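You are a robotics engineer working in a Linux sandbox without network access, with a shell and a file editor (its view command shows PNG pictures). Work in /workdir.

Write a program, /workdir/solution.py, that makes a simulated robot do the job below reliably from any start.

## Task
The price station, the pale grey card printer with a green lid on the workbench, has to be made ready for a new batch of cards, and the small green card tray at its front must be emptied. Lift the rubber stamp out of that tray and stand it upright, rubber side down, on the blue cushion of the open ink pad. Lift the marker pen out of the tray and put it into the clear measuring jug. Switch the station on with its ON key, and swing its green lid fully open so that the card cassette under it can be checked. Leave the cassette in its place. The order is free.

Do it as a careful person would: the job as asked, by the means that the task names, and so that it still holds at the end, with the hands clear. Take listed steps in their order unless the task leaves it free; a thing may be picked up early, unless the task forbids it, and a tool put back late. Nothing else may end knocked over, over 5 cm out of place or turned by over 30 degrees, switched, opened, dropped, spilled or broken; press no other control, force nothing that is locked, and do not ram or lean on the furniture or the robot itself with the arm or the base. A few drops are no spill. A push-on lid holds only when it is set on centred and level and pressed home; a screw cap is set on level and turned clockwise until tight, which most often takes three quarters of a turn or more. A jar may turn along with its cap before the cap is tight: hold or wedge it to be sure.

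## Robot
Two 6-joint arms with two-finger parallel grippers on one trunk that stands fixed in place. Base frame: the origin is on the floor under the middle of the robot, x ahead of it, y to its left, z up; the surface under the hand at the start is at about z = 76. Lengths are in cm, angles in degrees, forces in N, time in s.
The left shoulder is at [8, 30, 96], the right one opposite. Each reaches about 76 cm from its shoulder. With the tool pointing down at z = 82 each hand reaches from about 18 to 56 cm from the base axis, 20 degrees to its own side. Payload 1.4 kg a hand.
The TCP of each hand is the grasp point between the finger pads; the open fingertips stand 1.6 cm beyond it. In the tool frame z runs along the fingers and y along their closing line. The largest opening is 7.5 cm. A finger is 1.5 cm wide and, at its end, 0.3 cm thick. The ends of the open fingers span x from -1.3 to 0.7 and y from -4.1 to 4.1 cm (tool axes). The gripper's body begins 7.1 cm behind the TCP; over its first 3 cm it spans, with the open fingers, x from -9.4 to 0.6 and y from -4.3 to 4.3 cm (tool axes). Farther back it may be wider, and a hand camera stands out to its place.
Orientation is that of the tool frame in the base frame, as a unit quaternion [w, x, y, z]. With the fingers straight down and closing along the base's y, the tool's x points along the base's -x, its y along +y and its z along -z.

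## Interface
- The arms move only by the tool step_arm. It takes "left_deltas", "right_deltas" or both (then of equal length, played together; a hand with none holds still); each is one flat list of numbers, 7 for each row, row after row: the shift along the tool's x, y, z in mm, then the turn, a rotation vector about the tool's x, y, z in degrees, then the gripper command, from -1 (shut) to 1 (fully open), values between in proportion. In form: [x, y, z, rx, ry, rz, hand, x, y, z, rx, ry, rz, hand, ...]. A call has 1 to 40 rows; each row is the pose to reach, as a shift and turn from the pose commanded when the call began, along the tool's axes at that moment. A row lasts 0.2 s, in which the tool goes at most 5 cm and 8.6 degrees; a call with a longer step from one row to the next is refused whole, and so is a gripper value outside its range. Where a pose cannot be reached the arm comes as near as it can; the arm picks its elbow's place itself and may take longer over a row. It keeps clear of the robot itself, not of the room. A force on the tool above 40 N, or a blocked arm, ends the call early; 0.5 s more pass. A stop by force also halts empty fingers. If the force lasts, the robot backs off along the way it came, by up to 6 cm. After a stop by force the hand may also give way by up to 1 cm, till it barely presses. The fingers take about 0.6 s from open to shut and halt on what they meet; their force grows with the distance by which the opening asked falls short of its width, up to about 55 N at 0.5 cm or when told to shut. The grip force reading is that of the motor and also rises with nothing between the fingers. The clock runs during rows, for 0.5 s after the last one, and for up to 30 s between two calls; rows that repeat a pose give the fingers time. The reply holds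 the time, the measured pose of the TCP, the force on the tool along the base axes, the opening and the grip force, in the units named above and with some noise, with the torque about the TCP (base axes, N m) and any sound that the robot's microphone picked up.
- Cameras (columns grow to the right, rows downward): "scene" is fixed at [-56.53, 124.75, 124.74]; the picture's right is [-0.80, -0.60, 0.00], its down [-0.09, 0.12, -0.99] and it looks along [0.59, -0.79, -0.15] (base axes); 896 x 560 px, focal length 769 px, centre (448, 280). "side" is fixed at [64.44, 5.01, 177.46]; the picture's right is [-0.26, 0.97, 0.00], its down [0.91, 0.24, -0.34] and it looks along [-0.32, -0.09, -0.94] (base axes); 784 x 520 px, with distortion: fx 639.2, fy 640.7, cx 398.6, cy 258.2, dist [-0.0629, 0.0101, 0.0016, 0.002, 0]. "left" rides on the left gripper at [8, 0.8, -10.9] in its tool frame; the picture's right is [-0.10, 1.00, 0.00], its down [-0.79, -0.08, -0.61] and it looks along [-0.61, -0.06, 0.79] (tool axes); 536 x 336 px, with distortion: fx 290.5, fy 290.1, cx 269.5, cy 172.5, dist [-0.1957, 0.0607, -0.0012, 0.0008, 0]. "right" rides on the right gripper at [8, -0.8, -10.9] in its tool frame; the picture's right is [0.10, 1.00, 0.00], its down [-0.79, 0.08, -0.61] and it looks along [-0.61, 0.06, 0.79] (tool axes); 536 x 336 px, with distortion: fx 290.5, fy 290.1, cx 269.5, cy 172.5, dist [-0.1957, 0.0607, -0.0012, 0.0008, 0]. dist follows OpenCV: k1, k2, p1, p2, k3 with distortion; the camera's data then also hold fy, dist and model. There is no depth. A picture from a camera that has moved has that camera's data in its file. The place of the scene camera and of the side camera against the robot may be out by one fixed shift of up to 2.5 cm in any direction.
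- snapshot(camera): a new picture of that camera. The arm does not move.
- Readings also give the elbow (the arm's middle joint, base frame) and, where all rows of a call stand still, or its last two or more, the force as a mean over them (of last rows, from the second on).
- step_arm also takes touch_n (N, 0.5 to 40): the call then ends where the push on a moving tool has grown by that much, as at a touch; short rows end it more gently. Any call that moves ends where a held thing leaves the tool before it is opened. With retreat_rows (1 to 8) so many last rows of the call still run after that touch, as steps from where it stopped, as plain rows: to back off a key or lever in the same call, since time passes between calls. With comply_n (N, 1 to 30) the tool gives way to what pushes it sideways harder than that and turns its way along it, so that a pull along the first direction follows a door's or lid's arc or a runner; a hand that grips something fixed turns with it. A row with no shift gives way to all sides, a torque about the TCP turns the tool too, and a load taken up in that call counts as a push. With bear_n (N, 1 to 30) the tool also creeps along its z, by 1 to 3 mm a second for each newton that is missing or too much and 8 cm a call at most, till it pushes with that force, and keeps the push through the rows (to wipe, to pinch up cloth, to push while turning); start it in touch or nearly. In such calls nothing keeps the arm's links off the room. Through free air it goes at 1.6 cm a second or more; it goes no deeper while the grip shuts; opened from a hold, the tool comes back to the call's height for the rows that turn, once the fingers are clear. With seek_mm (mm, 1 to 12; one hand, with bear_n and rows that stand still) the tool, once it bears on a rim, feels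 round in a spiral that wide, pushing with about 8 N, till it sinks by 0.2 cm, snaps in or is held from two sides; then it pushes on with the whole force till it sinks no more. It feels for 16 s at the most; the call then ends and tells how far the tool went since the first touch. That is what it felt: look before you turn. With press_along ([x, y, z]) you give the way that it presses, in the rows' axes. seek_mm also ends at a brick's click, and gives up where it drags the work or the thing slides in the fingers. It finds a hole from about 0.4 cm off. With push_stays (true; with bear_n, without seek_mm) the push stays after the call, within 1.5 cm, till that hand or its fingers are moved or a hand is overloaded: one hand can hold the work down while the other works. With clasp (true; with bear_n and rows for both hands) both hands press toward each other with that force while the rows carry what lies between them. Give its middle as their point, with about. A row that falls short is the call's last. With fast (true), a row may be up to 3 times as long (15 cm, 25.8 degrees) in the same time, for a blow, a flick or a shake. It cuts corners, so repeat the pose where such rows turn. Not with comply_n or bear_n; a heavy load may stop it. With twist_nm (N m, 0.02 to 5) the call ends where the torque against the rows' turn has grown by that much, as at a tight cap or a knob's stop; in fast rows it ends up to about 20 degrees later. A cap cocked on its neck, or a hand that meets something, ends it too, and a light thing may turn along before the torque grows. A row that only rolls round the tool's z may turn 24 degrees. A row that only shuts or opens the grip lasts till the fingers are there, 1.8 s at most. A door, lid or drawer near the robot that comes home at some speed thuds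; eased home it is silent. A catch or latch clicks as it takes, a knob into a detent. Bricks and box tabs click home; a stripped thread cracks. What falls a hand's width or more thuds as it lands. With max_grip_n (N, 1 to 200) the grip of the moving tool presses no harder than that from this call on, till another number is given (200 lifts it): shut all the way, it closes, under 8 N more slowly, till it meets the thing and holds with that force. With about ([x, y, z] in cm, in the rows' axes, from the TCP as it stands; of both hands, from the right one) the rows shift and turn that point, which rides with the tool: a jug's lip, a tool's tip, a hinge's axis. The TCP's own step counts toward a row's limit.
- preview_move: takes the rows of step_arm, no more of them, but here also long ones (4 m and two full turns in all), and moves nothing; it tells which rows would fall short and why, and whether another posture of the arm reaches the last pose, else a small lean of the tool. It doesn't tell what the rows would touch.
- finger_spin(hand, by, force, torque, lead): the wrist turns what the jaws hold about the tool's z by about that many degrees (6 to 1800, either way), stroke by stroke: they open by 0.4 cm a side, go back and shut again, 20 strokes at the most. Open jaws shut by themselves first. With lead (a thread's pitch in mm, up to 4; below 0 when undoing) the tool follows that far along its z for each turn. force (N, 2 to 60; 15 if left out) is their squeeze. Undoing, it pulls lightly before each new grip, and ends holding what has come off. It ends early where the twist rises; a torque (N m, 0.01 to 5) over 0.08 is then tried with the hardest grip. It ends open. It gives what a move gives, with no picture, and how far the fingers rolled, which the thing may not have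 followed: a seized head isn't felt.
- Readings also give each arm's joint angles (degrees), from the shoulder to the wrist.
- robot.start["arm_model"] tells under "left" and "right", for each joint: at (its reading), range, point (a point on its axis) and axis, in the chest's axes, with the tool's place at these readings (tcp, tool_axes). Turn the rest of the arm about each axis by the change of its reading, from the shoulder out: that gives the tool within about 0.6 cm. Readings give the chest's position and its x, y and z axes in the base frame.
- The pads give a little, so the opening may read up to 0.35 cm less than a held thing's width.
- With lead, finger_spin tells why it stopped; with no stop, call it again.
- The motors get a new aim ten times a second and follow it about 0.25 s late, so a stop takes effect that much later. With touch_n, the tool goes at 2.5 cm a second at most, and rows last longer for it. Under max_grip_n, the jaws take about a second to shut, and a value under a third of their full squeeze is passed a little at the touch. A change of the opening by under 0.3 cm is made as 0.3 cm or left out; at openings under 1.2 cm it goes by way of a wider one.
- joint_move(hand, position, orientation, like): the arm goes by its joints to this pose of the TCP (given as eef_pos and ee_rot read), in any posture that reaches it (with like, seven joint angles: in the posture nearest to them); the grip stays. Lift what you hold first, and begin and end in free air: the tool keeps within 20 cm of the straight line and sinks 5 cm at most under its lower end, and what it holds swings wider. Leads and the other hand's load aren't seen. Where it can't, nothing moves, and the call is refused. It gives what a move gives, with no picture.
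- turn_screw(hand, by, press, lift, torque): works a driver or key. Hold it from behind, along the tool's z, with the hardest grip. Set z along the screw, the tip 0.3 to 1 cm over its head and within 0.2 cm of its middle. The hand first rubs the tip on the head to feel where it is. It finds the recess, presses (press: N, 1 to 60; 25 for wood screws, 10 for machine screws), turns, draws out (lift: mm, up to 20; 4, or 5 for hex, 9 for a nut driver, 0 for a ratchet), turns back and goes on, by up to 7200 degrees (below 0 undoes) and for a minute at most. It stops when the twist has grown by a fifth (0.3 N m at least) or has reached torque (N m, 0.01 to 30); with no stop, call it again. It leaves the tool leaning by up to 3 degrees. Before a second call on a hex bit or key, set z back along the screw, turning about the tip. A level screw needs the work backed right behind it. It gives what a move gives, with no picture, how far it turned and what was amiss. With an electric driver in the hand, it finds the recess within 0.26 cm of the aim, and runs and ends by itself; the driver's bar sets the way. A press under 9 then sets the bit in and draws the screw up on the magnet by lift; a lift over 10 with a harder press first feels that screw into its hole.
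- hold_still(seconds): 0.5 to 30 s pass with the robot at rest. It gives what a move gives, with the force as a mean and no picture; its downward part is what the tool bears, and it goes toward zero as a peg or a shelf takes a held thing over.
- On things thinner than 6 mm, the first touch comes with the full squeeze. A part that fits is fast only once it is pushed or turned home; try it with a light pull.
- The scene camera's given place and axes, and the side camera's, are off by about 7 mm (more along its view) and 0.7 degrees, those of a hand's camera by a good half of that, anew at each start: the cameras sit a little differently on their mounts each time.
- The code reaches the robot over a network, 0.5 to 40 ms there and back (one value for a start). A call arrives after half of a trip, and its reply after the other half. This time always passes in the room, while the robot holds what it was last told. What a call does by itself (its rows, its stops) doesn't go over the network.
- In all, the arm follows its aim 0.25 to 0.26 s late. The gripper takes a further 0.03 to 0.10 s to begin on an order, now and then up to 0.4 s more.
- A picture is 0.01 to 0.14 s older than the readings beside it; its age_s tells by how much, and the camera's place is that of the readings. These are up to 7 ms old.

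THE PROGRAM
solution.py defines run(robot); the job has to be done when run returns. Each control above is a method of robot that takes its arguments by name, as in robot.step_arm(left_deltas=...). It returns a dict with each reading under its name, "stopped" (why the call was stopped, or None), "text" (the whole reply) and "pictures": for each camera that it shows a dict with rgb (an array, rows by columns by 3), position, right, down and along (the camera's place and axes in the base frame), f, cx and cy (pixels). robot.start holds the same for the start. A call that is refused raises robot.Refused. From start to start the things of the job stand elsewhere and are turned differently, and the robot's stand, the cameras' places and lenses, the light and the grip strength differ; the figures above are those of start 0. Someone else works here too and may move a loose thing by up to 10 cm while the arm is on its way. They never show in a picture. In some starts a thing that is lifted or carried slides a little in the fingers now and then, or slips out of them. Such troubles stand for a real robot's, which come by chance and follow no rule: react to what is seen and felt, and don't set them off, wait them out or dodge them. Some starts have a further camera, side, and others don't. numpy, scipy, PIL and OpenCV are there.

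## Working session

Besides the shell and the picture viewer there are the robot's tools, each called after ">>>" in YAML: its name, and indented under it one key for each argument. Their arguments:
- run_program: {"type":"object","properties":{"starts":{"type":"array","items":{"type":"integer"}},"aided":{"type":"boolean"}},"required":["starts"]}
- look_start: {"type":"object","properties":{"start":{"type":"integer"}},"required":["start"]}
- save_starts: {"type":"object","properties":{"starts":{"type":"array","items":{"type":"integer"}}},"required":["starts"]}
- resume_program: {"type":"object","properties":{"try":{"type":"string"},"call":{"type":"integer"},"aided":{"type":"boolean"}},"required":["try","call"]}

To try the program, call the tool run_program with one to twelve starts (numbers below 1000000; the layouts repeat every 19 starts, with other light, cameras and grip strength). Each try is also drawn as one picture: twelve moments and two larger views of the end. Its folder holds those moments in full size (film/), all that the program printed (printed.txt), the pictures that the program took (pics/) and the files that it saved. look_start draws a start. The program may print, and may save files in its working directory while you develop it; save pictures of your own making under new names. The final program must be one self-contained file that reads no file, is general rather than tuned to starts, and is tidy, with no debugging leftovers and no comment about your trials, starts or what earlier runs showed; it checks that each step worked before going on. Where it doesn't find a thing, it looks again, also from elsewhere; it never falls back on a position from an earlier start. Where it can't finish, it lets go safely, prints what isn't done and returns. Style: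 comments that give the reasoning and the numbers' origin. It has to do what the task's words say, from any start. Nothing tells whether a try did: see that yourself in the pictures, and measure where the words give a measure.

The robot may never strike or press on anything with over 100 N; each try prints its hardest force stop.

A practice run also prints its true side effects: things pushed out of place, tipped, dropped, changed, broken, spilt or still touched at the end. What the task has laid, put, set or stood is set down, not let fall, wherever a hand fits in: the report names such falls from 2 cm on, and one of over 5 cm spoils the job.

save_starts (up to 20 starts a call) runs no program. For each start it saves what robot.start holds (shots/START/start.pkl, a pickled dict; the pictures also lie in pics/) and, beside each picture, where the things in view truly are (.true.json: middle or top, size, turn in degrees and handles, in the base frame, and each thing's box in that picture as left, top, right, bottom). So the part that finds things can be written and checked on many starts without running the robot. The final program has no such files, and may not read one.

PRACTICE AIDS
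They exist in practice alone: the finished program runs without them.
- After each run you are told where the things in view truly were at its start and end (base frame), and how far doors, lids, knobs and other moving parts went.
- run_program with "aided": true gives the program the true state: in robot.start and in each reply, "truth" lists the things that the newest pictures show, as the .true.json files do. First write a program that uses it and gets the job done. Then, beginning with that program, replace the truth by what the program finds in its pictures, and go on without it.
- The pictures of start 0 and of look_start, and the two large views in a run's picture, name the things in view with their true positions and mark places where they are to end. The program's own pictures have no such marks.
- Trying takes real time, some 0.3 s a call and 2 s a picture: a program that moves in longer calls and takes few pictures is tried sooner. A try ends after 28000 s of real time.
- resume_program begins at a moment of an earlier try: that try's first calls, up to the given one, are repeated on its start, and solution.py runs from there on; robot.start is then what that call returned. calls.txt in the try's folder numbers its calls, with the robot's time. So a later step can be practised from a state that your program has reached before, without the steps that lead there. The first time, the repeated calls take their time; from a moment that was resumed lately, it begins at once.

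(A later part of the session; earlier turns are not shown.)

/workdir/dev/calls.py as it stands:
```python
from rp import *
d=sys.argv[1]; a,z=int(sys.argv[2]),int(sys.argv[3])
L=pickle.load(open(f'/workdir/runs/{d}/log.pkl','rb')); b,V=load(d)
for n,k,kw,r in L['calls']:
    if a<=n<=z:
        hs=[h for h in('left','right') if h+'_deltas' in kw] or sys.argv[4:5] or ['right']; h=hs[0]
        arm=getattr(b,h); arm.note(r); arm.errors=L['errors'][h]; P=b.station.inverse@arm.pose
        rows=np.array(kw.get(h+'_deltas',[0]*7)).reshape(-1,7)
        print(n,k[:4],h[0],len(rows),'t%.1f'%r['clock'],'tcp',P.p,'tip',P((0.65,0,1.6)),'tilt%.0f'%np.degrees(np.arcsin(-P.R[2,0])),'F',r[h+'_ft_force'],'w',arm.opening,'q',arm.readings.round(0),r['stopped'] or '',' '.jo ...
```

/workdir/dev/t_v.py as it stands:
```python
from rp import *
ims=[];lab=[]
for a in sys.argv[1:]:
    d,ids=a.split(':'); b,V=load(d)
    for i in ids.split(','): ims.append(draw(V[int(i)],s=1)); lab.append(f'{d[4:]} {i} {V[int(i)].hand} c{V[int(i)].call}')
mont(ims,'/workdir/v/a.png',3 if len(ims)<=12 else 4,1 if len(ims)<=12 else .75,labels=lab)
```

>>> run_program:
  starts: [12,13,14,15]

```text
start 12: the program ran to its end; ended at 458 s after 254 calls; force stops 0; side effects: jug was pushed out of place; picture: runs/025_start12/film.png
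truly, at the start (base frame, cm): rubber stamp middle [49.0, -14.5, 82.3], turned 0.0 degrees; pad top [30.3, -1.4, 77.4], turned 142.0 degrees; marker pen middle [46.0, -8.8, 79.3], turned 0.0 degrees; measuring jug middle [54.2, 12.9, 83.2], turned -82.0 degrees; price station power key middle [55.2, -6.0, 88.6], slid to -0.0 (shut 0.0, open 0.2); price station lid middle [62.0, -12.0, 89.7], turned to -0.0 degrees (shut 0.0, open 92.0); price station print key middle [55.2, -18.0, 88.6], slid to -0.0 (shut 0.0, open 0.2); sponge middle [52.0, 43.0, 77.6]; price station middle [59.3, -11.9, 85.2], turned -90.0 degrees; ink pad middle [28.1, -4.3, 76.8], turned 142.0 degrees; returns card middle [55.0, 55.0, 76.0], turned -5.0 degrees; price station plug middle [77.8, -27.5, 84.8], turned -90.0 degrees; price station cord middle [75.7, -23.1, 77.5]; kitchen scale tare button middle [50.4, 65.5, 77.9], slid to -0.0 (shut 0.0, open 0.2); cleaning cloth middle [78.9, 15.6, 76.1], its own corners [[66.4, 28.7, 76.1], [65.5, 5.0, 76.3], [89.8, 3.6, 76.1], [90.7, 27.3, 76.2]], 100% lying open
truly, at the end (base frame, cm): rubber stamp middle [30.9, -1.8, 81.3], turned 137.0 degrees; pad top [30.3, -1.4, 77.4], turned 142.0 degrees; marker pen middle [56.7, 19.5, 82.6], turned -29.0 degrees; measuring jug middle [54.2, 18.4, 83.2], turned -130.0 degrees; price station power key middle [58.6, -6.4, 88.6], slid to -0.0 (shut 0.0, open 0.2); price station lid middle [70.6, -12.1, 94.5], turned to 92.0 degrees (shut 0.0, open 92.0); kitchen scale tare button middle [50.4, 65.5, 77.9], slid to -0.0 (shut 0.0, open 0.2); sponge middle [52.0, 43.0, 77.6]; returns card middle [55.0, 55.0, 76.0], turned -5.0 degrees
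truly, parts that move: price station power key slides from 0 (shut) to 2 (open) mm: -0 at the start, -0 to -0 on the way, -0 at the end; price station lid turns from 0 (shut) to 92 (open) degrees: -0 at the start, -0 to 92 on the way, 92 at the end; price station print key slides from 0 (shut) to 2 (open) mm: -0 at the start, -0 to -0 on the way, -0 at the end; kitchen scale tare button slides from 0 (shut) to 2 (open) mm: -0 at the start, -0 to -0 on the way, -0 at the end; right workbench drawer slides from 0 (shut) to 475 (open) mm: 0 at the start, 0 to 0 on the way, 0 at the end
Looking again: the left hand stays 1.4 cm short of its aim.
Done: the pen is in the jug, the stamp is on the ink pad, the station is on and its lid is open.
presses 1
calls 254 views 40 real s 438 cpu 25

start 13: the program ran to its end; ended at 530 s after 291 calls; force stops 0; side effects: none; picture: runs/025_start13/film.png
truly, at the start (base frame, cm): rubber stamp middle [54.0, -19.5, 82.3], turned 0.0 degrees; pad top [38.3, 39.7, 77.4], turned -171.0 degrees; marker pen middle [51.0, -13.8, 79.3], turned 0.0 degrees; measuring jug middle [53.0, 16.0, 83.2], turned 151.0 degrees; price station power key middle [60.2, -11.0, 88.6], slid to -0.0 (shut 0.0, open 0.2); price station lid middle [67.0, -17.0, 89.7], turned to -0.0 degrees (shut 0.0, open 92.0); ink pad middle [38.8, 36.1, 76.8], turned -171.0 degrees; price station print key middle [60.2, -23.0, 88.6], slid to -0.0 (shut 0.0, open 0.2); sponge middle [57.0, 38.0, 77.6]; returns card middle [60.0, 50.0, 76.0], turned -5.0 degrees; price station middle [64.3, -16.9, 85.2], turned -90.0 degrees; kitchen scale tare button middle [55.4, 60.5, 77.9], slid to -0.0 (shut 0.0, open 0.2); price station plug middle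 [82.8, -32.5, 84.8], turned -90.0 degrees; price station cord middle [80.7, -28.1, 77.5]
truly, at the end (base frame, cm): rubber stamp middle [38.4, 40.1, 81.3], turned 9.0 degrees; pad top [38.3, 39.7, 77.4], turned -171.0 degrees; marker pen middle [54.7, 14.8, 81.7], turned 154.0 degrees; measuring jug middle [53.0, 16.0, 83.2], turned 151.0 degrees; price station power key middle [62.2, -10.7, 88.6], slid to -0.0 (shut 0.0, open 0.2); price station lid middle [73.8, -17.0, 94.5], turned to 92.0 degrees (shut 0.0, open 92.0); ink pad middle [38.8, 36.1, 76.8], turned -171.0 degrees; kitchen scale tare button middle [55.4, 60.5, 77.9], slid to -0.0 (shut 0.0, open 0.2)
truly, parts that move: price station power key slides from 0 (shut) to 2 (open) mm: -0 at the start, -0 to -0 on the way, -0 at the end; price station lid turns from 0 (shut) to 92 (open) degrees: -0 at the start, -0 to 92 on the way, 92 at the end; price station print key slides from 0 (shut) to 2 (open) mm: -0 at the start, -0 to -0 on the way, -0 at the end; kitchen scale tare button slides from 0 (shut) to 2 (open) mm: -0 at the start, -0 to -0 on the way, -0 at the end; right workbench drawer slides from 0 (shut) to 475 (open) mm: 0 at the start, 0 to 0 on the way, 0 at the end; middle workbench drawer slides from 0 (shut) to 475 (open) mm: 0 at the start, 0 to 0 on the way, 0 at the end; left workbench drawer slides from 0 (shut) to 475 (open) mm: 0 at the start, 0 to 0 on the way, 0 at the end
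Done: the pen is in the jug, the stamp is on the ink pad, the station is on and its lid is open.
presses 1
calls 291 views 52 real s 482 cpu 31

start 14: the program ran to its end; ended at 503 s after 278 calls; force stops 0; side effects: none; picture: runs/025_start14/film.png
truly, at the start (base frame, cm): rubber stamp middle [49.0, -19.5, 82.3], turned 0.0 degrees; pad top [28.6, 31.1, 77.4], turned 151.0 degrees; marker pen middle [46.0, -13.8, 79.3], turned 0.0 degrees; measuring jug middle [52.9, 22.3, 83.2], turned 157.0 degrees; price station power key middle [55.2, -11.0, 88.6], slid to -0.0 (shut 0.0, open 0.2); price station lid middle [62.0, -17.0, 89.7], turned to -0.0 degrees (shut 0.0, open 92.0); ink pad middle [26.9, 27.9, 76.8], turned 151.0 degrees; price station print key middle [55.2, -23.0, 88.6], slid to -0.0 (shut 0.0, open 0.2); sponge middle [52.0, 38.0, 77.6]; price station middle [59.3, -16.9, 85.2], turned -90.0 degrees; returns card middle [55.0, 50.0, 76.0], turned -5.0 degrees; price station plug middle [77.8, -32.5, 84.8], turned -90.0 degrees; price station cord middle [75.7, -28.1, 77.5]; kitchen scale middle [59.0, 66.0, 76.9], turned -90.0 degrees
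truly, at the end (base frame, cm): rubber stamp middle [28.8, 31.2, 81.3], turned -28.0 degrees; pad top [28.6, 31.1, 77.4], turned 151.0 degrees; marker pen middle [54.5, 21.8, 81.9], turned 32.0 degrees; measuring jug middle [52.9, 22.3, 83.2], turned 157.0 degrees; price station power key middle [57.5, -10.6, 88.6], slid to -0.0 (shut 0.0, open 0.2); price station lid middle [69.1, -17.0, 94.5], turned to 92.0 degrees (shut 0.0, open 92.0); ink pad middle [26.9, 27.9, 76.8], turned 151.0 degrees; kitchen scale tare button middle [50.4, 60.5, 77.9], slid to -0.0 (shut 0.0, open 0.2); sponge middle [52.0, 38.0, 77.6]; returns card middle [55.0, 50.0, 76.0], turned -5.0 degrees
truly, parts that move: price station power key slides from 0 (shut) to 2 (open) mm: -0 at the start, -0 to -0 on the way, -0 at the end; price station lid turns from 0 (shut) to 92 (open) degrees: -0 at the start, -0 to 92 on the way, 92 at the end; price station print key slides from 0 (shut) to 2 (open) mm: -0 at the start, -0 to -0 on the way, -0 at the end; kitchen scale tare button slides from 0 (shut) to 2 (open) mm: -0 at the start, -0 to -0 on the way, -0 at the end; middle workbench drawer slides from 0 (shut) to 475 (open) mm: 0 at the start, 0 to 0 on the way, 0 at the end
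Done: the pen is in the jug, the stamp is on the ink pad, the station is on and its lid is open.
presses 1
calls 278 views 48 real s 464 cpu 36

start 15: the program ran to its end; ended at 434 s after 236 calls; force stops 0; side effects: none; picture: runs/025_start15/film.png
truly, at the start (base frame, cm): rubber stamp middle [49.0, -14.5, 82.3], turned 0.0 degrees; pad top [32.2, 15.0, 77.4], turned 72.0 degrees; marker pen middle [46.0, -8.8, 79.3], turned 0.0 degrees; measuring jug middle [54.3, 14.1, 83.2], turned -7.0 degrees; price station power key middle [55.2, -6.0, 88.6], slid to -0.0 (shut 0.0, open 0.2); price station lid middle [62.0, -12.0, 89.7], turned to -0.0 degrees (shut 0.0, open 92.0); price station print key middle [55.2, -18.0, 88.6], slid to -0.0 (shut 0.0, open 0.2); sponge middle [52.0, 43.0, 77.6]; ink pad middle [28.8, 16.1, 76.8], turned 72.0 degrees; price station middle [59.3, -11.9, 85.2], turned -90.0 degrees; returns card middle [55.0, 55.0, 76.0], turned -5.0 degrees; price station plug middle [77.8, -27.5, 84.8], turned -90.0 degrees; kitchen scale tare button middle [50.4, 65.5, 77.9], slid to -0.0 (shut 0.0, open 0.2); price station cord middle [75.7, -23.1, 77.5]; cleaning cloth middle [78.9, 15.6, 76.1], its own corners [[66.4, 28.7, 76.1], [65.5, 5.0, 76.3], [89.8, 3.6, 76.1], [90.7, 27.3, 76.2]], 100% lying open
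truly, at the end (base frame, cm): rubber stamp middle [32.5, 15.2, 81.3], turned 72.0 degrees; pad top [32.2, 15.0, 77.4], turned 72.0 degrees; marker pen middle [53.0, 14.7, 81.8], turned -141.0 degrees; measuring jug middle [54.4, 14.1, 83.2], turned -7.0 degrees; price station power key middle [57.6, -5.9, 88.6], slid to -0.0 (shut 0.0, open 0.2); price station lid middle [69.4, -12.0, 94.5], turned to 92.0 degrees (shut 0.0, open 92.0); kitchen scale tare button middle [50.4, 65.5, 77.9], slid to -0.0 (shut 0.0, open 0.2); sponge middle [52.0, 43.0, 77.6]; returns card middle [55.0, 55.0, 76.0], turned -5.0 degrees
truly, parts that move: price station power key slides from 0 (shut) to 2 (open) mm: -0 at the start, -0 to -0 on the way, -0 at the end; price station lid turns from 0 (shut) to 92 (open) degrees: -0 at the start, -0 to 92 on the way, 92 at the end; price station print key slides from 0 (shut) to 2 (open) mm: -0 at the start, -0 to -0 on the way, -0 at the end; kitchen scale tare button slides from 0 (shut) to 2 (open) mm: -0 at the start, -0 to -0 on the way, -0 at the end
Done: the pen is in the jug, the stamp is on the ink pad, the station is on and its lid is open.
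presses 1
calls 236 views 39 real s 407 cpu 25
```

```bash
cd /workdir/dev; cat ../runs/025_start12/trace.txt; for s in 13 14 15; do echo; grep -E "station|lid|raised| on " ../runs/025_start$s/trace.txt; done
```

```text
32 calibrated 55.0 -13.0 75.9 -1.2 0.7 -0.5 0.8 -1.9 -1.6 1.4 | -1.4 2.8 -2.9 4.8 0.5 -3.3
35 spot rubber stamp v6 True 48.8 -15.1 78.0 0.0 0.7
39 spot ink pad v7 True 29.5 -1.7 77.4 140.5 0.2
43 spot marker pen v8 True 45.7 -9.3 79.1 -0.3 0.5
43 spot measuring jug v8 True 54.3 13.9 76.0 -0.0 0.1
43 arrived marker pen False -8.6 -23.2 3.1
55 plan marker pen 0.69 right -2.9 0.0 1.0 34.0 -15.0 76.8 54.0
60 spot marker pen v12 True 45.6 -9.2 79.0 -1.0 0.3
69 took marker pen 1.59
72 load -2.8 0.1 0.8 0.7 160.2 0.1 1.59
78 lowered 34.0 -15.0 76.8 0
81 spot marker pen v14 True 34.4 -14.3 76.9 53.9 0.1
81 spot measuring jug v14 False False
85 spot measuring jug v15 True 53.9 13.1 75.9 -0.0 0.2
85 arrived marker pen False -19.5 -27.5 0.8
85 plan marker pen 0.69 left 5.5 0.0 0.9 None
89 spot marker pen v16 True 34.1 -15.4 76.8 53.3 0.1
Looking again: the left hand stays 1.4 cm short of its aim.
98 spot marker pen v17 True 34.3 -14.4 76.9 53.9 0.2
98 spot measuring jug v17 False False
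102 spot measuring jug v18 True 55.1 18.2 75.9 -0.0 0.2
102 arrived marker pen False -20.8 -32.6 0.9
102 plan marker pen 0.69 left 5.5 0.0 0.9 None
106 spot marker pen v19 True 34.2 -15.4 76.8 53.3 0.2
115 took marker pen 1.94
119 spot measuring jug v20 False False
122 spot measuring jug v21 True 55.4 19.1 75.9 -0.0 0.2
126 load 5.4 -0.1 1.2 -0.8 -149.6 -0.0 1.94
136 lowered 55.3 19.1 83.3 0
139 spot marker pen v23 True 55.8 18.6 83.1 -37.6 70.1
139 spot measuring jug v23 True 55.1 18.3 75.9 -0.0 0.3
139 arrived marker pen True 0.6 0.3 7.2
143 spot rubber stamp v24 True 49.8 -16.3 77.9 2.7 0.9
143 spot ink pad v24 False False
146 spot ink pad v25 True 30.0 -1.0 77.6 141.2 0.3
146 arrived rubber stamp False -25.0 -0.5 0.4
146 plan rubber stamp 0.79 right -0.4 0.0 5.9 None
150 spot rubber stamp v26 True 49.5 -16.7 78.3 2.1 0.7
156 took rubber stamp 3.02
160 spot ink pad v27 False False
163 spot ink pad v28 True 30.3 -1.6 77.6 140.6 0.4
166 load -0.5 0.1 6.0 -1.5 137.6 -0.7 3.02
176 lowered 30.3 -1.6 77.6 0.1
179 spot rubber stamp v30 True 30.6 -1.4 77.5 136.4 0.7
179 spot ink pad v30 True 30.0 -1.1 77.7 141.0 0.7
179 arrived rubber stamp True -0.7 -0.1 -0.2
183 station v31 55.8 -14.0 75.7 1.4
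183 on False 0
189 station v32 55.8 -14.0 75.7 1.6
189 on True 1
192 station v33 55.7 -14.3 75.9 1.3
192 lid False
196 station v34 55.6 -13.7 76.0 1.0
217 raised
220 station v35 58.7 -13.8 75.6 0.1
220 lid False
224 station v36 58.3 -13.5 76.0 -1.8
242 raised
245 station v37 58.7 -13.9 76.1 -0.3
245 lid True
249 spot marker pen v38 True 55.9 18.5 83.0 -38.3 70.0
249 spot measuring jug v38 True 55.1 18.3 75.9 -0.0 0.4
249 arrived marker pen True 0.7 0.3 7.1
253 spot rubber stamp v39 True 30.7 -1.4 77.4 136.6 1.1
253 spot ink pad v39 True 30.0 -1.1 77.6 140.9 0.8
253 arrived rubber stamp True -0.7 -0.2 -0.2
Done: the pen is in the jug, the stamp is on the ink pad, the station is on and its lid is open.

204 station v38 60.8 -16.9 76.2 0.6
204 on False 0
211 station v39 60.8 -17.0 76.2 0.6
211 on True 1
214 station v40 60.5 -17.1 76.1 0.4
214 lid False
218 station v41 60.9 -16.8 76.1 0.5
237 raised
240 station v42 62.4 -16.7 76.1 -0.8
240 lid False
244 station v43 62.5 -16.6 76.2 -0.8
263 raised
266 station v44 62.5 -16.8 76.1 -0.9
266 lid True
Done: the pen is in the jug, the stamp is on the ink pad, the station is on and its lid is open.

209 station v39 55.6 -17.2 76.3 1.3
209 on False 0
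215 station v40 55.7 -17.3 76.4 1.2
215 on True 1
218 station v41 55.3 -17.3 76.3 1.0
218 lid False
222 station v42 55.6 -17.3 76.3 0.6
241 raised
244 station v43 57.5 -16.8 76.0 -0.0
244 lid False
248 station v44 57.5 -16.9 76.3 -0.9
267 raised
270 station v45 57.5 -16.8 76.2 -0.8
270 lid True
Done: the pen is in the jug, the stamp is on the ink pad, the station is on and its lid is open.

157 station v28 55.6 -11.7 76.0 1.0
157 on False 0
164 station v29 55.6 -11.8 76.0 1.0
164 on True 1
167 station v30 55.5 -11.8 76.0 0.6
167 lid False
171 station v31 55.5 -11.9 75.8 0.9
193 raised
196 station v32 57.9 -11.6 75.7 0.3
196 lid False
200 station v33 57.8 -11.7 75.9 -1.2
219 raised
222 station v34 57.7 -11.7 75.6 0.1
222 lid True
Done: the pen is in the jug, the stamp is on the ink pad, the station is on and its lid is open.
```

View /workdir/runs/025_start12/film.png

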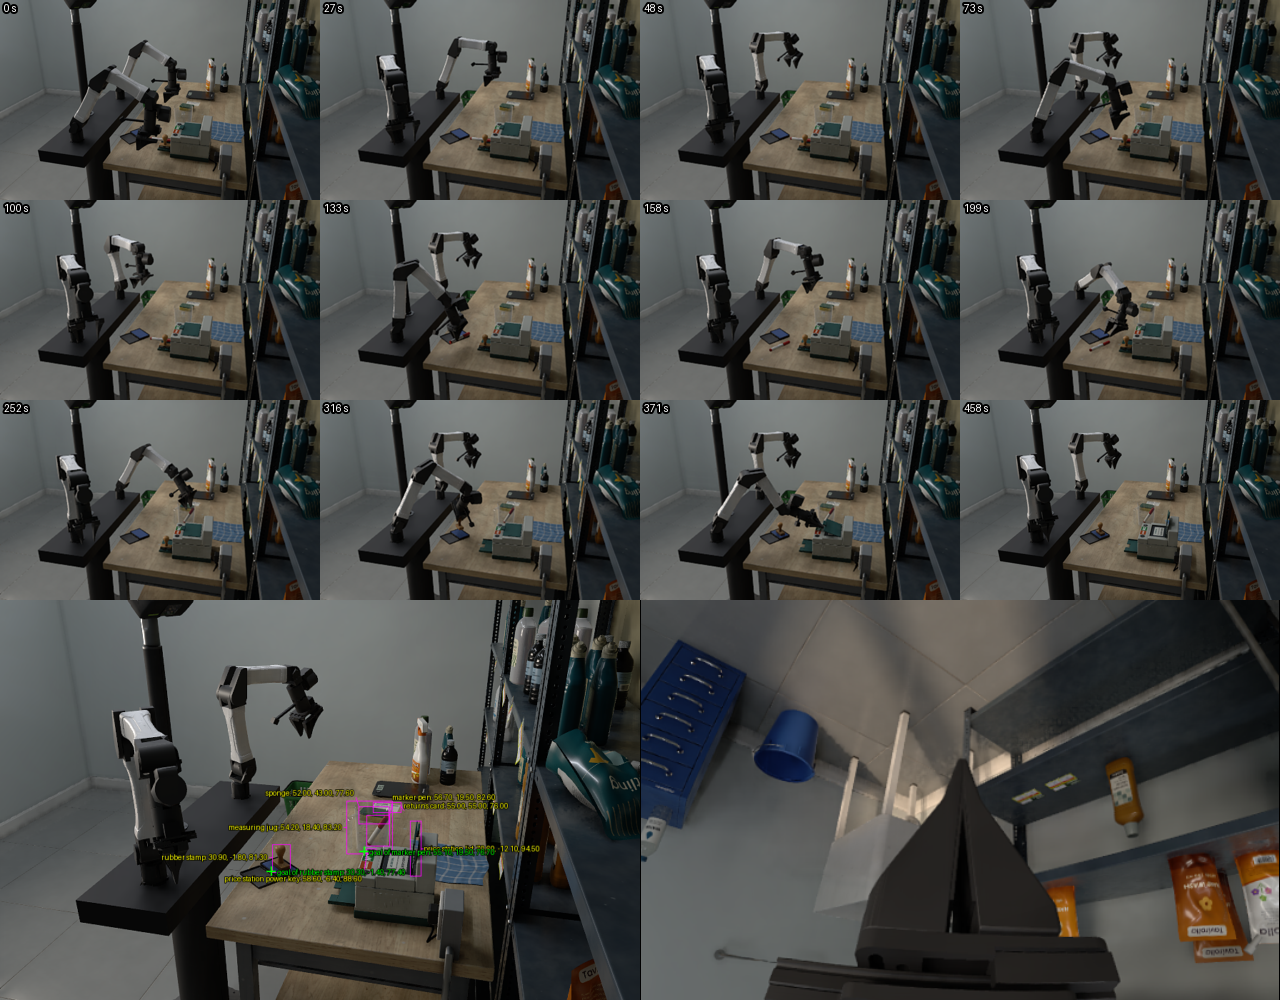

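```bash
cd /workdir/dev; python3 calls.py 025_start12 84 98 left | cut -c1-200; echo; python3 calls.py 025_start15 170 196 | cut -c1-200; echo;  python3 calls.py 025_start15 200 220 | cut -c1-200; python3 t_v.py 025_start12:15,16,17,18,35 025_start15:31,32,33,34
```

```text
84 hold l 1 t155.2 tcp [-14.83  31.37  23.  ] tip [-15.01  31.45  21.29] tilt16 F [-5.6, 2.9, -1.4] w 7.51 q [18. 24. 71. 70. 92. -2.]  
86 step l 2 t158.1 tcp [-14.84  31.33  23.01] tip [-15.02  31.41  21.3 ] tilt16 F [0.2, 0.1, 0.4] w 4.51 q [18. 24. 71. 70. 92. -2.]  
87 step l 19 t162.5 tcp [-20.77   3.87   6.89] tip [-21.59   2.73   5.89] tilt-32 F [1.6, 0.3, 1.1] w 4.51 q [36. 61. 59. 61. 59. 90.]  
88 hold l 1 t163.5 tcp [-20.77   3.87   6.88] tip [-21.59   2.73   5.88] tilt-32 F [0.6, 0.1, 1.4] w 4.51 q [36. 61. 59. 61. 59. 90.]  
90 step l 5 t165.3 tcp [-21.42   2.88   3.31] tip [-22.26   1.75   2.31] tilt-33 F [-1.8, 2.1, 2.0] w 4.51 q [38. 65. 59. 57. 59. 91.]  
91 step l 3 t166.4 tcp [-21.37   2.8    3.05] tip [-22.21   1.67   2.06] tilt-33 F [-10.7, 7.7, 4.9] w 4.48 q [38. 66. 58. 57. 59. 91.]  
92 step l 3 t167.6 tcp [-21.35   2.77   2.99] tip [-22.19   1.64   2.  ] tilt-33 F [-11.2, 8.7, 9.9] w 4.48 q [38. 66. 58. 57. 59. 91.]  
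93 step l 3 t168.7 tcp [-20.77   1.75   2.42] tip [-21.6    0.57   1.46] tilt-34 F [-2.7, 2.9, 10.5] w 4.43 q [38. 67. 57. 53. 58. 91.]  
94 step l 40 t177.4 tcp [-35.45  68.5   24.73] tip [-35.45  68.59  23.  ] tilt25 F [3.1, 3.1, 4.3] w 4.51 q [-54.  -5. 104.  59.  94.  -1.]  
95 step l 1 t178.1 tcp [-35.48  68.5   24.69] tip [-35.48  68.59  22.96] tilt25 F [2.7, 1.7, 2.2] w 4.51 q [-54.  -5. 104.  58.  94.  -1.]  
96 step r 17 t182.2 tcp [-26.24  -1.57  13.1 ] tip [-26.39  -1.69  11.38] tilt16 F [0.7, 0.0, 1.4] w 4.48 q [ 31.   2. 122.  35.  90.   3.]  
97 hold l 1 t183.2 tcp [-35.5   68.5   24.67] tip [-35.5   68.59  22.94] tilt25 F [3.0, 2.5, 1.3] w 4.51 q [-54.  -5. 104.  58.  94.  -1.]  

170 hold r 1 t336.3 tcp [-5.09 -0.17 17.02] tip [-3.57 -0.8  16.48] tilt1 F [-0.3, 0.9, 1.3] w 0.0 q [ 35.  29. 121. -34. 124. -73.]  
172 step r 5 t337.9 tcp [-4.31 -0.35 13.91] tip [-2.81 -0.99 13.36] tilt-1 F [-2.0, -1.5, 1.7] w 0.0 q [ 35.  35. 120. -38. 123. -74.]  
173 step r 2 t338.9 tcp [-3.74 -0.16 14.45] tip [-2.22 -0.79 13.91] tilt0 F [-2.5, -1.0, 1.0] w 0.0 q [ 34.  35. 119. -38. 123. -75.]  
174 step r 5 t340.4 tcp [-3.44  0.01 13.58] tip [-1.92 -0.62 13.06] tilt1 F [-3.0, -2.2, 3.7] w 0.0 q [ 34.  37. 119. -42. 123. -74.]  
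175 step r 6 t342.1 tcp [-1.48  0.55 13.61] tip [ 0.05 -0.07 13.1 ] tilt1 F [-4.3, -0.1, 2.6] w 0.0 q [ 33.  40. 114. -40. 122. -75.]  
176 step r 2 t343.0 tcp [-1.06  0.63 14.37] tip [ 0.47  0.02 13.89] tilt1 F [-3.8, -1.3, 1.1] w 1.48 q [ 33.  40. 113. -40. 122. -76.]  
177 step r 2 t343.9 tcp [-0.97  0.63 15.04] tip [ 0.57  0.01 14.56] tilt1 F [-7.2, -0.1, 0.9] w 2.94 q [ 33.  39. 112. -39. 122. -76.]  
178 step r 2 t344.9 tcp [-0.62  0.65 15.84] tip [ 0.92  0.02 15.37] tilt1 F [-5.9, -0.4, 1.3] w 4.55 q [ 33.  38. 111. -38. 122. -76.]  
179 step r 2 t348.2 tcp [-0.6   0.06 14.87] tip [ 0.92 -0.57 14.34] tilt0 F [-2.9, -0.8, 0.6] w 0.0 q [ 32.  38. 111. -35. 121. -76.]  
180 step r 3 t349.3 tcp [-1.64 -0.32 15.33] tip [-0.13 -0.95 14.78] tilt-0 F [3.3, 2.2, -2.0] w 0.0 q [ 32.  36. 114. -33. 121. -75.]  
181 step r 2 t350.2 tcp [-1.95 -0.2  15.93] tip [-0.44 -0.83 15.37] tilt0 F [2.5, 0.6, -2.4] w 0.0 q [ 33.  34. 114. -32. 121. -74.]  
182 step r 5 t351.7 tcp [ 0.29  0.46 17.22] tip [ 1.8  -0.19 16.69] tilt-0 F [-11.4, -1.4, 2.7] w 0.0 q [ 32.  36. 107. -28. 121. -75.]  
183 step r 3 t352.9 tcp [ 1.16 -0.41 16.25] tip [ 2.67 -1.06 15.7 ] tilt-1 F [-12.8, -0.7, 3.7] w 0.0 q [ 30.  38. 106. -29. 120. -76.]  
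184 step r 2 t353.8 tcp [ 1.12 -0.29 15.93] tip [ 2.62 -0.93 15.37] tilt-1 F [-11.1, -1.0, 2.9] w 0.0 q [ 31.  38. 106. -28. 120. -76.]  
185 step r 2 t354.7 tcp [ 1.1  -0.23 15.88] tip [ 2.6  -0.86 15.31] tilt-0 F [-10.6, 0.2, 2.1] w 0.0 q [ 31.  38. 106. -28. 119. -76.]  
186 step r 2 t355.6 tcp [ 1.11 -0.22 15.89] tip [ 2.61 -0.85 15.32] tilt-0 F [-11.9, -0.5, 1.9] w 0.0 q [ 31.  38. 106. -28. 119. -76.]  
187 step r 11 t358.3 tcp [ 8.61  0.17 23.57] tip [10.18 -0.4  23.1 ] tilt3 F [-5.2, -2.9, 0.4] w 0.0 q [ 26.  42.  84. -16. 113. -78.]  
188 step r 3 t359.5 tcp [ 8.49  0.1  23.35] tip [10.05 -0.46 22.87] tilt3 F [3.3, 2.1, 0.0] w 0.0 q [ 26.  42.  85. -17. 113. -78.]  
189 step r 2 t360.4 tcp [ 8.07 -0.01 22.95] tip [ 9.63 -0.57 22.47] tilt3 F [4.4, 2.4, 0.5] w 0.0 q [ 26.  41.  86. -18. 113. -78.]  
190 step r 2 t361.3 tcp [ 8.07 -0.03 22.9 ] tip [ 9.63 -0.59 22.42] tilt3 F [0.1, 0.2, -1.1] w 0.0 q [ 26.  41.  86. -18. 113. -78.]  
191 step r 2 t362.2 tcp [ 8.07 -0.03 22.9 ] tip [ 9.63 -0.59 22.42] tilt3 F [0.7, 0.2, -1.6] w 0.0 q [ 26.  41.  86. -18. 113. -78.]  
192 step r 2 t363.1 tcp [ 8.06 -0.   22.9 ] tip [ 9.62 -0.56 22.42] tilt3 F [-0.1, -1.1, -1.1] w 0.0 q [ 26.  41.  86. -18. 113. -78.]  
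193 step r 11 t365.9 tcp [-0.63 -0.37 22.63] tip [ 0.92 -0.94 22.12] tilt2 F [3.6, 1.9, -1.4] w 0.0 q [ 31.  27. 110. -24. 118. -76.]  
194 step r 19 t370.3 tcp [-7.97 -3.2  28.74] tip [-7.85 -3.17 27.02] tilt26 F [-9.0, -1.8, -5.0] w 0.0 q [19. 35. 45. 76. 92.  3.]  
195 hold r 1 t371.3 tcp [-7.96 -3.2  28.76] tip [-7.84 -3.17 27.04] tilt26 F [-4.1, -0.3, -2.0] w 0.0 q [19. 35. 45. 76. 92.  3.]  

201 step r 3 t379.7 tcp [-1.95  0.05 13.74] tip [-0.46 -0.62 13.18] tilt-1 F [-3.8, -1.0, 0.3] w 0.0 q [ 34.  39. 113. -34. 124. -74.]  
202 step r 2 t380.6 tcp [-1.31 -0.   14.46] tip [ 0.19 -0.68 13.92] tilt0 F [-3.1, -0.9, -0.3] w 0.0 q [ 33.  39. 112. -34. 123. -74.]  
203 step r 5 t382.1 tcp [-1.07  0.11 13.64] tip [ 0.43 -0.57 13.12] tilt1 F [-2.7, -0.8, 3.1] w 0.0 q [ 33.  41. 111. -37. 124. -74.]  
204 step r 6 t383.9 tcp [ 0.65  0.33 13.65] tip [ 2.15 -0.36 13.13] tilt1 F [-4.0, -1.9, 1.0] w 0.0 q [ 32.  43. 107. -35. 123. -74.]  
205 step r 2 t384.8 tcp [ 1.2   0.36 14.46] tip [ 2.71 -0.32 13.96] tilt1 F [-0.9, -0.5, 1.1] w 1.48 q [ 32.  43. 106. -35. 123. -75.]  
206 step r 2 t385.7 tcp [ 1.47  0.35 15.14] tip [ 2.98 -0.33 14.65] tilt1 F [-1.6, -0.8, 0.0] w 2.96 q [ 32.  42. 105. -35. 123. -75.]  
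207 step r 2 t386.6 tcp [ 1.86  0.35 15.87] tip [ 3.36 -0.34 15.38] tilt1 F [-2.6, -0.2, 0.2] w 4.47 q [ 31.  42. 104. -32. 122. -75.]  
208 step r 2 t389.5 tcp [ 1.67  0.17 15.02] tip [ 3.16 -0.52 14.48] tilt-0 F [-1.9, -1.5, 1.0] w 0.1 q [ 31.  42. 104. -30. 122. -75.]  
209 step r 3 t390.6 tcp [ 0.58 -0.23 15.53] tip [ 2.06 -0.92 14.97] tilt0 F [3.2, 2.3, -2.2] w 0.1 q [ 31.  39. 107. -30. 122. -74.]  
210 step r 2 t391.6 tcp [ 0.41 -0.14 16.21] tip [ 1.9  -0.82 15.65] tilt0 F [2.8, 1.9, -1.7] w 0.1 q [ 32.  38. 107. -28. 122. -74.]  
211 step r 5 t393.1 tcp [ 3.16  0.16 17.36] tip [ 4.65 -0.53 16.83] tilt0 F [-4.8, -0.8, 0.4] w 0.1 q [ 30.  41.  99. -26. 121. -75.]  
212 step r 2 t394.0 tcp [ 3.47 -0.06 16.51] tip [ 4.96 -0.75 15.96] tilt-0 F [-4.0, -1.2, 1.1] w 0.1 q [ 30.  42.  99. -25. 120. -76.]  
213 step r 11 t396.7 tcp [ 9.97 -0.1  21.29] tip [11.46 -0.78 20.74] tilt-0 F [-6.2, -2.5, 0.1] w 0.1 q [ 26.  48.  75.  -8. 117. -77.]  
214 step r 2 t397.6 tcp [10.42 -0.15 21.5 ] tip [11.9  -0.83 20.95] tilt-0 F [-6.1, -1.8, -0.3] w 0.08 q [ 26.  49.  74.  -8. 117. -77.]  
215 step r 2 t398.6 tcp [10.43 -0.15 21.51] tip [11.91 -0.83 20.96] tilt-0 F [-6.9, -2.3, -0.3] w 0.08 q [ 26.  49.  74.  -8. 117. -77.]  
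216 step r 2 t399.5 tcp [10.43 -0.15 21.5 ] tip [11.91 -0.83 20.95] tilt-0 F [-6.0, -0.9, 0.4] w 0.08 q [ 26.  49.  74.  -8. 117. -77.]  
217 step r 2 t400.4 tcp [10.4  -0.16 21.14] tip [11.88 -0.85 20.57] tilt-1 F [-7.5, -2.5, 0.5] w 0.08 q [ 26.  49.  73.  -6. 117. -77.]  
218 step r 2 t401.3 tcp [10.4  -0.16 21.14] tip [11.88 -0.85 20.57] tilt-1 F [-8.0, -3.6, 0.9] w 0.08 q [ 26.  49.  73.  -6. 117. -77.]  
219 step r 10 t403.8 tcp [ 1.97  0.   20.35] tip [ 3.44 -0.69 19.76] tilt-1 F [4.2, 1.8, -0.7] w 0.1 q [ 31.  35.  99. -16. 121. -75.]  
220 step r 17 t407.9 tcp [-7.58 -4.02 26.08] tip [-7.21 -3.9  24.4 ] tilt35 F [0.4, 0.6, -2.4] w 0.1 q [18. 22. 74. 51. 91.  3.]  
```

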